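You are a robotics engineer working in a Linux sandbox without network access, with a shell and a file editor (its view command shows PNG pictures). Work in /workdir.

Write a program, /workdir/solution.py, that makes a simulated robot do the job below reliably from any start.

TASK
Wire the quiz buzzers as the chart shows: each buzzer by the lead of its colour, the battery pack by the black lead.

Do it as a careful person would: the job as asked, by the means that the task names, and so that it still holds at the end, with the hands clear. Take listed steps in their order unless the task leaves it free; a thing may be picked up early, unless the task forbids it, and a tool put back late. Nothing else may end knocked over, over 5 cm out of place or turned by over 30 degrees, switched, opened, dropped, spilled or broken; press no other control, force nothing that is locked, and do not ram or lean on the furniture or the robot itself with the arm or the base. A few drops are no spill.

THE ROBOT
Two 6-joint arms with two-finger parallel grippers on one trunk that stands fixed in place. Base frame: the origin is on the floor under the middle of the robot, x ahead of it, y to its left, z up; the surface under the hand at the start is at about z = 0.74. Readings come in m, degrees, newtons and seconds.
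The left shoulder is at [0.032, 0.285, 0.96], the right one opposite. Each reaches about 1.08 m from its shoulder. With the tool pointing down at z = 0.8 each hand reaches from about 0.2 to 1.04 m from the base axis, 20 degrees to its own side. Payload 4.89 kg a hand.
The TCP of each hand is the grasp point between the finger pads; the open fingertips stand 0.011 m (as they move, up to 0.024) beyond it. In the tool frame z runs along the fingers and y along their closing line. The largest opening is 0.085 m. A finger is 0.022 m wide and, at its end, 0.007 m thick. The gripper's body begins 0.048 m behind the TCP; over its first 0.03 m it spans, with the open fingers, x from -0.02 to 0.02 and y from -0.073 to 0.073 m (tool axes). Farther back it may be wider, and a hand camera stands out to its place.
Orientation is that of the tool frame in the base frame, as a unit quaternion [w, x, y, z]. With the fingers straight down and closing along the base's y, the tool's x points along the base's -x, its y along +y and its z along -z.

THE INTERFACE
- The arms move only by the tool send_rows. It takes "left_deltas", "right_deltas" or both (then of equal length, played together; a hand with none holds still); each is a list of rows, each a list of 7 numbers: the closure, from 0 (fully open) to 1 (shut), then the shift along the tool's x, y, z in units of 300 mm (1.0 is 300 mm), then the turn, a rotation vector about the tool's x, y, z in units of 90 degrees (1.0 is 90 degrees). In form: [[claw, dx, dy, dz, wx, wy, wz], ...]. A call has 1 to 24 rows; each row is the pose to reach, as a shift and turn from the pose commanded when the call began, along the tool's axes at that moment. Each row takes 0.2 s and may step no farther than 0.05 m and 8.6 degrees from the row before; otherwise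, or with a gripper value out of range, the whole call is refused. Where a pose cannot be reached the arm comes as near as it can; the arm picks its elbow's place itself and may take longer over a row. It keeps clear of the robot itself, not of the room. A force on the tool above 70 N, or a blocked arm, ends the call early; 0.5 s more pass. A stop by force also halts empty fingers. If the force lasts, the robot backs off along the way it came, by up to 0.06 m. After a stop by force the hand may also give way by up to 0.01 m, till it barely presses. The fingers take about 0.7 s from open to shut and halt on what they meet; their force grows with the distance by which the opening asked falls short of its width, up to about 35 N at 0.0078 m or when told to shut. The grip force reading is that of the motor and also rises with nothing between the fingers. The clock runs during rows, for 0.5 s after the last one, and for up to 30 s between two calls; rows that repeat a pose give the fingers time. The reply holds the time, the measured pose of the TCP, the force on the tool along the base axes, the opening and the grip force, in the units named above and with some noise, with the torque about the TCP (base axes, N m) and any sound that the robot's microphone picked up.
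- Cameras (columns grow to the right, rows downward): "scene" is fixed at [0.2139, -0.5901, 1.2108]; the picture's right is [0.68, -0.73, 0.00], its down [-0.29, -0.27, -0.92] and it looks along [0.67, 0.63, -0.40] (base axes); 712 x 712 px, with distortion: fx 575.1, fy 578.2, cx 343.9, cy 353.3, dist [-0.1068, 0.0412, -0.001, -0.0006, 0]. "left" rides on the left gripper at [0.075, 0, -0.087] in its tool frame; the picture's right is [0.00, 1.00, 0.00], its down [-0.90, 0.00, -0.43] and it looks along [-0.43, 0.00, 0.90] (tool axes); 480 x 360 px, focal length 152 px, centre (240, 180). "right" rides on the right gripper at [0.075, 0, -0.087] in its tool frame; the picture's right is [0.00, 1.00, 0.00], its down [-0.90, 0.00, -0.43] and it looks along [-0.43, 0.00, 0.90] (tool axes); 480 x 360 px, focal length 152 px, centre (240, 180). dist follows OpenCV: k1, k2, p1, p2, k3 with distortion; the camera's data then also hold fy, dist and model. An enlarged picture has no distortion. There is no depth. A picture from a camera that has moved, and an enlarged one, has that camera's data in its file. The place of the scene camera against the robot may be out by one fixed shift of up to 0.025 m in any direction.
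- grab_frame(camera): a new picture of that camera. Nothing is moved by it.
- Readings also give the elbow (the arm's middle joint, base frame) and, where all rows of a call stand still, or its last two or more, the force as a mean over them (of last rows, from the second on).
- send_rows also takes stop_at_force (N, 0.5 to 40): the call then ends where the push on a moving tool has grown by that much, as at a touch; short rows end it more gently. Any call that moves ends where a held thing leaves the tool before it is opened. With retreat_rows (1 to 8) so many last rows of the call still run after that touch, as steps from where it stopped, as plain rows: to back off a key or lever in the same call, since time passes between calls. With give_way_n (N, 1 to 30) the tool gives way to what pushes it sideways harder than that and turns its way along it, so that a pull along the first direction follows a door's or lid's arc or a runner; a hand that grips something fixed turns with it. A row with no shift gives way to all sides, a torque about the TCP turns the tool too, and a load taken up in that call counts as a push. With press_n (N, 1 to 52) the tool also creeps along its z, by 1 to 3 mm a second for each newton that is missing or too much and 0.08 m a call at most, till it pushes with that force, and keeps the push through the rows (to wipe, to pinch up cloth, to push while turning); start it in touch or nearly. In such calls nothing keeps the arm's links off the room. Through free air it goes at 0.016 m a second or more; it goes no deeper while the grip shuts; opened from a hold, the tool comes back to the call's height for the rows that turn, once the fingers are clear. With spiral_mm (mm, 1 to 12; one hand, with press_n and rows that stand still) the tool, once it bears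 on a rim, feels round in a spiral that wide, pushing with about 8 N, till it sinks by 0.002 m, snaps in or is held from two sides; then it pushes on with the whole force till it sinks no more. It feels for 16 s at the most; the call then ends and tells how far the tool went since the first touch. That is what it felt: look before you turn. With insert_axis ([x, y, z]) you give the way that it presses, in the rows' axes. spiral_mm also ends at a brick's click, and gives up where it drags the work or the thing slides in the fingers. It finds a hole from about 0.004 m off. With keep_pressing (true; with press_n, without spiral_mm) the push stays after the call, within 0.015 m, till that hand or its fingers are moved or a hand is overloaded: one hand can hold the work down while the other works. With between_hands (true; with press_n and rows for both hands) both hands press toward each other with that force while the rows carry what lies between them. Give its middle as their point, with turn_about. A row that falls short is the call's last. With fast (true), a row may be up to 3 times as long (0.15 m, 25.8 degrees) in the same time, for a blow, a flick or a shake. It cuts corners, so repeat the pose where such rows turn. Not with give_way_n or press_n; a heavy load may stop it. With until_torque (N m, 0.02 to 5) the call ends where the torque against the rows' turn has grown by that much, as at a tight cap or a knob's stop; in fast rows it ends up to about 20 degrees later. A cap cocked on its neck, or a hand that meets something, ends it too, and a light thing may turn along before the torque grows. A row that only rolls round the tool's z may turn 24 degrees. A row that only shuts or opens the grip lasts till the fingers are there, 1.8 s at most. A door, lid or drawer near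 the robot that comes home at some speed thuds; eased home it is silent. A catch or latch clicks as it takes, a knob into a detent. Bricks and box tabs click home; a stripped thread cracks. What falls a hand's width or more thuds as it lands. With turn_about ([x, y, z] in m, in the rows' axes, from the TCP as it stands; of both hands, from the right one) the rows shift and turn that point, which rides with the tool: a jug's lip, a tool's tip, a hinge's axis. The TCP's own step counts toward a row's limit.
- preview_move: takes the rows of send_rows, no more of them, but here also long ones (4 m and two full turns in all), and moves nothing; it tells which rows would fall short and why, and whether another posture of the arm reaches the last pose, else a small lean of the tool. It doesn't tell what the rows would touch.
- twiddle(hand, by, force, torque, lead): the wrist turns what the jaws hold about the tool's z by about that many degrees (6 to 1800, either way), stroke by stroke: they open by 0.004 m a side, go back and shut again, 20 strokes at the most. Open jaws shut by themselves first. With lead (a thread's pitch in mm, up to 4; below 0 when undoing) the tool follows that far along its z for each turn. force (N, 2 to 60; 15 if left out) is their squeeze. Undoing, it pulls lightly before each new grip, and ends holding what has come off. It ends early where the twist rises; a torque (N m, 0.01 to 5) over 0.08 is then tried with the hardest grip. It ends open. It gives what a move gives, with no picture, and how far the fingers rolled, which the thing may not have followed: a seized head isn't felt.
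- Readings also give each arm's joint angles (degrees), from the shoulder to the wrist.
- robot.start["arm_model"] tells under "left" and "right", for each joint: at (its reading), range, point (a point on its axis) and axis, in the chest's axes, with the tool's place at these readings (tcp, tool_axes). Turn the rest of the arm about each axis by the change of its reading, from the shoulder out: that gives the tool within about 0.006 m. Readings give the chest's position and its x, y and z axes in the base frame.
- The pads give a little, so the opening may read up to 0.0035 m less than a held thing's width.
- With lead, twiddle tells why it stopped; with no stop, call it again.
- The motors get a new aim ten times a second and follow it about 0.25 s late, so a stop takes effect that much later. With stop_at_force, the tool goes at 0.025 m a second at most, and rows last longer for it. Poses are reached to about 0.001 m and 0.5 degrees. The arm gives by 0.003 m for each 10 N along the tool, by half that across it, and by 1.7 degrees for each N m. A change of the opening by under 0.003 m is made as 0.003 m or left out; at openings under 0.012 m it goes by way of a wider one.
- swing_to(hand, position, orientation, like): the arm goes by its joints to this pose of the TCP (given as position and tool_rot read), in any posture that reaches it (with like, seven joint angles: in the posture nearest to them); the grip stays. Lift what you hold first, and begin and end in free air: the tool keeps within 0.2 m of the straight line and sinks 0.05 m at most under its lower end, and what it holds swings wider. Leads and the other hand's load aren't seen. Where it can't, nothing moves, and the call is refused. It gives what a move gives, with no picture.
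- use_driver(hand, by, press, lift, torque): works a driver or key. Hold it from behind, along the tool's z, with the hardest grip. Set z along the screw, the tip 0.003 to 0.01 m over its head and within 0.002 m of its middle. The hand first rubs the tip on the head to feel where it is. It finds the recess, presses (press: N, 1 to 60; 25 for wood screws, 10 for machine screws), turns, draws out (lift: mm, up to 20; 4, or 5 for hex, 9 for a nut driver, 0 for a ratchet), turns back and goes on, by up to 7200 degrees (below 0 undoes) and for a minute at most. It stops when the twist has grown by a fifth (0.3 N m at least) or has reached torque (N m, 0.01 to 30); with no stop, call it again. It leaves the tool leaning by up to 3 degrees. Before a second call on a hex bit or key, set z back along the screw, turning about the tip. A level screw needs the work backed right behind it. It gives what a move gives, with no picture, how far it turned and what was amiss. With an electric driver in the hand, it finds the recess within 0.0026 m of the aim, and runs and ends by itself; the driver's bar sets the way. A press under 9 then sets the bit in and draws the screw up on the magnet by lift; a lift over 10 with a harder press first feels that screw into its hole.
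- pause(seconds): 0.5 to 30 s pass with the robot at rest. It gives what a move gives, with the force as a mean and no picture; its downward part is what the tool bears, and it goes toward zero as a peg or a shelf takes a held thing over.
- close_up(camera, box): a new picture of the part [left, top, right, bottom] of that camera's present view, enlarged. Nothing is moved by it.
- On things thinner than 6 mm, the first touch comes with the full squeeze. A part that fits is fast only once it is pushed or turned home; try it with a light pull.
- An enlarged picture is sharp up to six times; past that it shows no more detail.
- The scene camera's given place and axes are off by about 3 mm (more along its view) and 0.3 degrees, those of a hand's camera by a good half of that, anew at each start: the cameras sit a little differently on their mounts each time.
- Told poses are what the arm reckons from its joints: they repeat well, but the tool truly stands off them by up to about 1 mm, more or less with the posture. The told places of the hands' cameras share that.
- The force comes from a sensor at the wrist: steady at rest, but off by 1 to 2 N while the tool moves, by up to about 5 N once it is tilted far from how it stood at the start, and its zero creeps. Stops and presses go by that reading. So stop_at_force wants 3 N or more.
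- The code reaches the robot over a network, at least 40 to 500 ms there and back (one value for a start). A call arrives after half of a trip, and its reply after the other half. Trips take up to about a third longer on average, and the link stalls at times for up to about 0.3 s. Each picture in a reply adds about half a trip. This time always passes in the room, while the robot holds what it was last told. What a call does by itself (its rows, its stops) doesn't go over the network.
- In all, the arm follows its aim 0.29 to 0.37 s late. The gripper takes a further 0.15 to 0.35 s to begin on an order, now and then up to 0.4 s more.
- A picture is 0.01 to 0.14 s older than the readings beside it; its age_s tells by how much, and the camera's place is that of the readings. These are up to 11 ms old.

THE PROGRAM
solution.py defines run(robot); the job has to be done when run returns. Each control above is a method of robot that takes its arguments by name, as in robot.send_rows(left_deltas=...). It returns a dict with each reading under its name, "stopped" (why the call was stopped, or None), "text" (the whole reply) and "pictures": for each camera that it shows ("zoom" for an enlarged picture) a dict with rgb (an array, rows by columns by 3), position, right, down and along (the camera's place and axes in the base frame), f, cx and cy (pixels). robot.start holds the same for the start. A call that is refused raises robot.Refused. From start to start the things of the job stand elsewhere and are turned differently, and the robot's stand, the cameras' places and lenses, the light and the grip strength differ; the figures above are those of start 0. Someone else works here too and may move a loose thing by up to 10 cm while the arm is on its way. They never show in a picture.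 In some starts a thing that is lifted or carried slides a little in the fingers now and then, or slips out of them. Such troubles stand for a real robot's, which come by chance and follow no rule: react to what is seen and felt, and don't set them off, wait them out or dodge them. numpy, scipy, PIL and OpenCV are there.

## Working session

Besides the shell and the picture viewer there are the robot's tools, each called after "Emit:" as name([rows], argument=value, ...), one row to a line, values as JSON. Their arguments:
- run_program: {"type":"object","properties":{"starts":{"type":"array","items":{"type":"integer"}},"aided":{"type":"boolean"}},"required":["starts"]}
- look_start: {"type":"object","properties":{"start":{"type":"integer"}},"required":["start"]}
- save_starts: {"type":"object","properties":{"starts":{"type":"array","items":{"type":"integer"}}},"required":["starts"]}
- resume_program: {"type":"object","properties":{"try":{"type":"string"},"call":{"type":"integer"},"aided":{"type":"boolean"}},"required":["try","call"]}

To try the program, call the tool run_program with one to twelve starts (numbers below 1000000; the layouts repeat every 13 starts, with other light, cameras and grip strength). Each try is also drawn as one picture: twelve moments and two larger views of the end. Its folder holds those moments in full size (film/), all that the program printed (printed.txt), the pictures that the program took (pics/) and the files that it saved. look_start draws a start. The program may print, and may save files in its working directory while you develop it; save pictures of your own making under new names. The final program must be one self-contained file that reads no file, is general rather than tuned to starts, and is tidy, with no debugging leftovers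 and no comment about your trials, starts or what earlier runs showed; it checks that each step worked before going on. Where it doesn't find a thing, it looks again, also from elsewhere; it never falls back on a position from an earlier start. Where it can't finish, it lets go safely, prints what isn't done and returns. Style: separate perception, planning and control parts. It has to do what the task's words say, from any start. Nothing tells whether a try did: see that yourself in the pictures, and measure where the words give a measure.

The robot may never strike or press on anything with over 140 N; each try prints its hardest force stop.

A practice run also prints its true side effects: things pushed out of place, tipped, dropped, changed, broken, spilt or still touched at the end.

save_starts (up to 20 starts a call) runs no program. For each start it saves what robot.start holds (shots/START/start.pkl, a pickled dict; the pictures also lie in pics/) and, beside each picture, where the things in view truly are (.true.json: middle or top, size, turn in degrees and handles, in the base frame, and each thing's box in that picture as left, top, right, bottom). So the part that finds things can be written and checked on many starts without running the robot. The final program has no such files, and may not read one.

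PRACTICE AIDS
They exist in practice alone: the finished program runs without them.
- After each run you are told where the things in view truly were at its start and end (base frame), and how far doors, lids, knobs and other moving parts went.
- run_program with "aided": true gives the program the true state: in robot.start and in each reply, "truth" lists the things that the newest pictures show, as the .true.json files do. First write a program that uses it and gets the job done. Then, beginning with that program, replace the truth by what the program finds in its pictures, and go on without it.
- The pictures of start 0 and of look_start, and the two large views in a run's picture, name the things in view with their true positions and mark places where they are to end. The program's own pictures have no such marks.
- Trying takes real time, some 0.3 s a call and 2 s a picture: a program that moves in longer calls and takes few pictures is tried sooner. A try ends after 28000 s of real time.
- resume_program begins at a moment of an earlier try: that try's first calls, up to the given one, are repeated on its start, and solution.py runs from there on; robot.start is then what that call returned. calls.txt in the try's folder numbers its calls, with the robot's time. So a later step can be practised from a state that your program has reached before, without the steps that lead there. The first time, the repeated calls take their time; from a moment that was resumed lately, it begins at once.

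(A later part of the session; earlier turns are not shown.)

View /workdir/runs/015_start32/film.png

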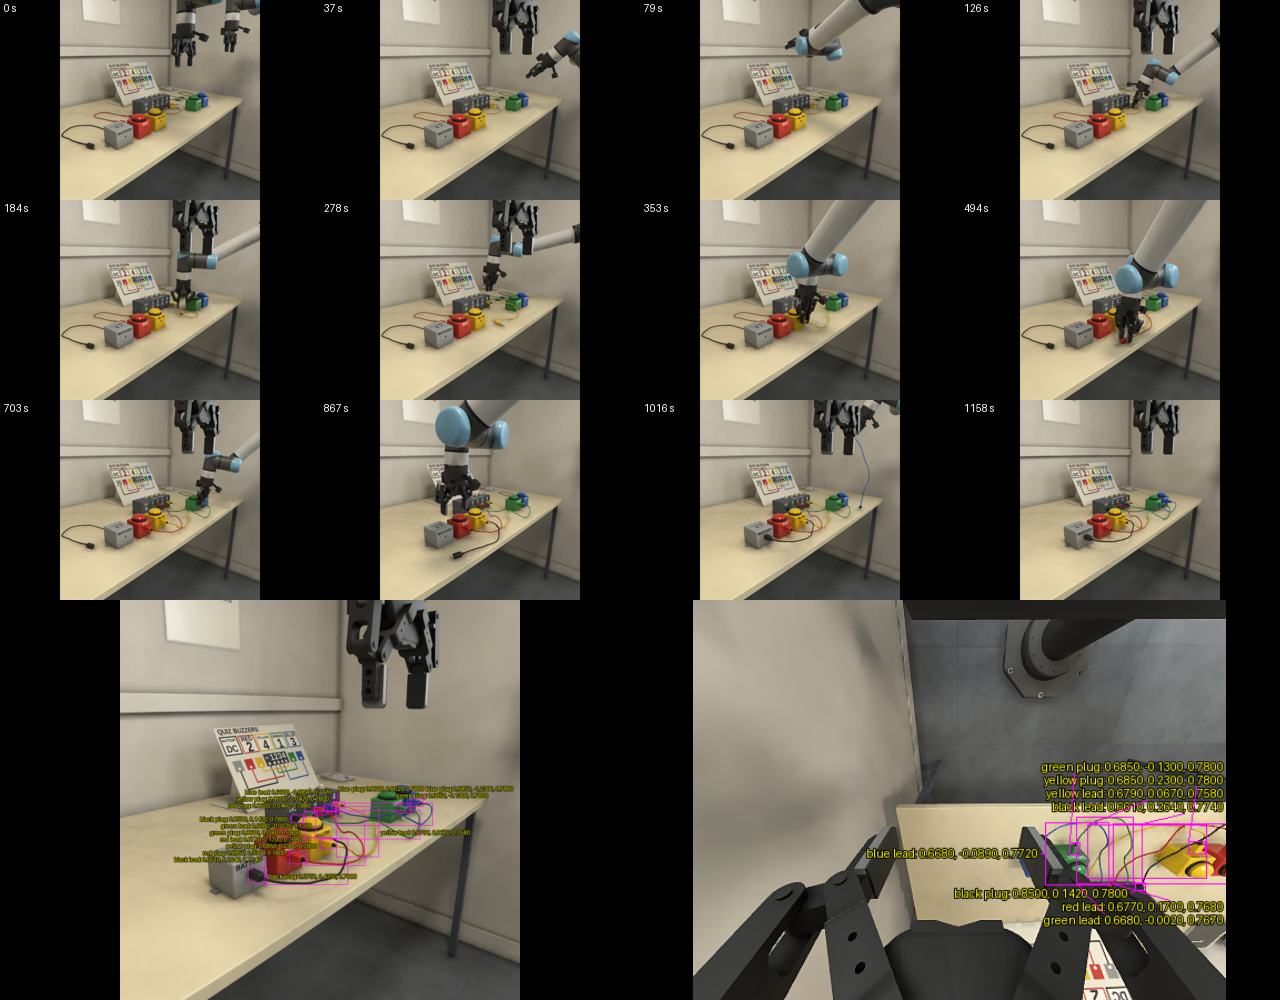

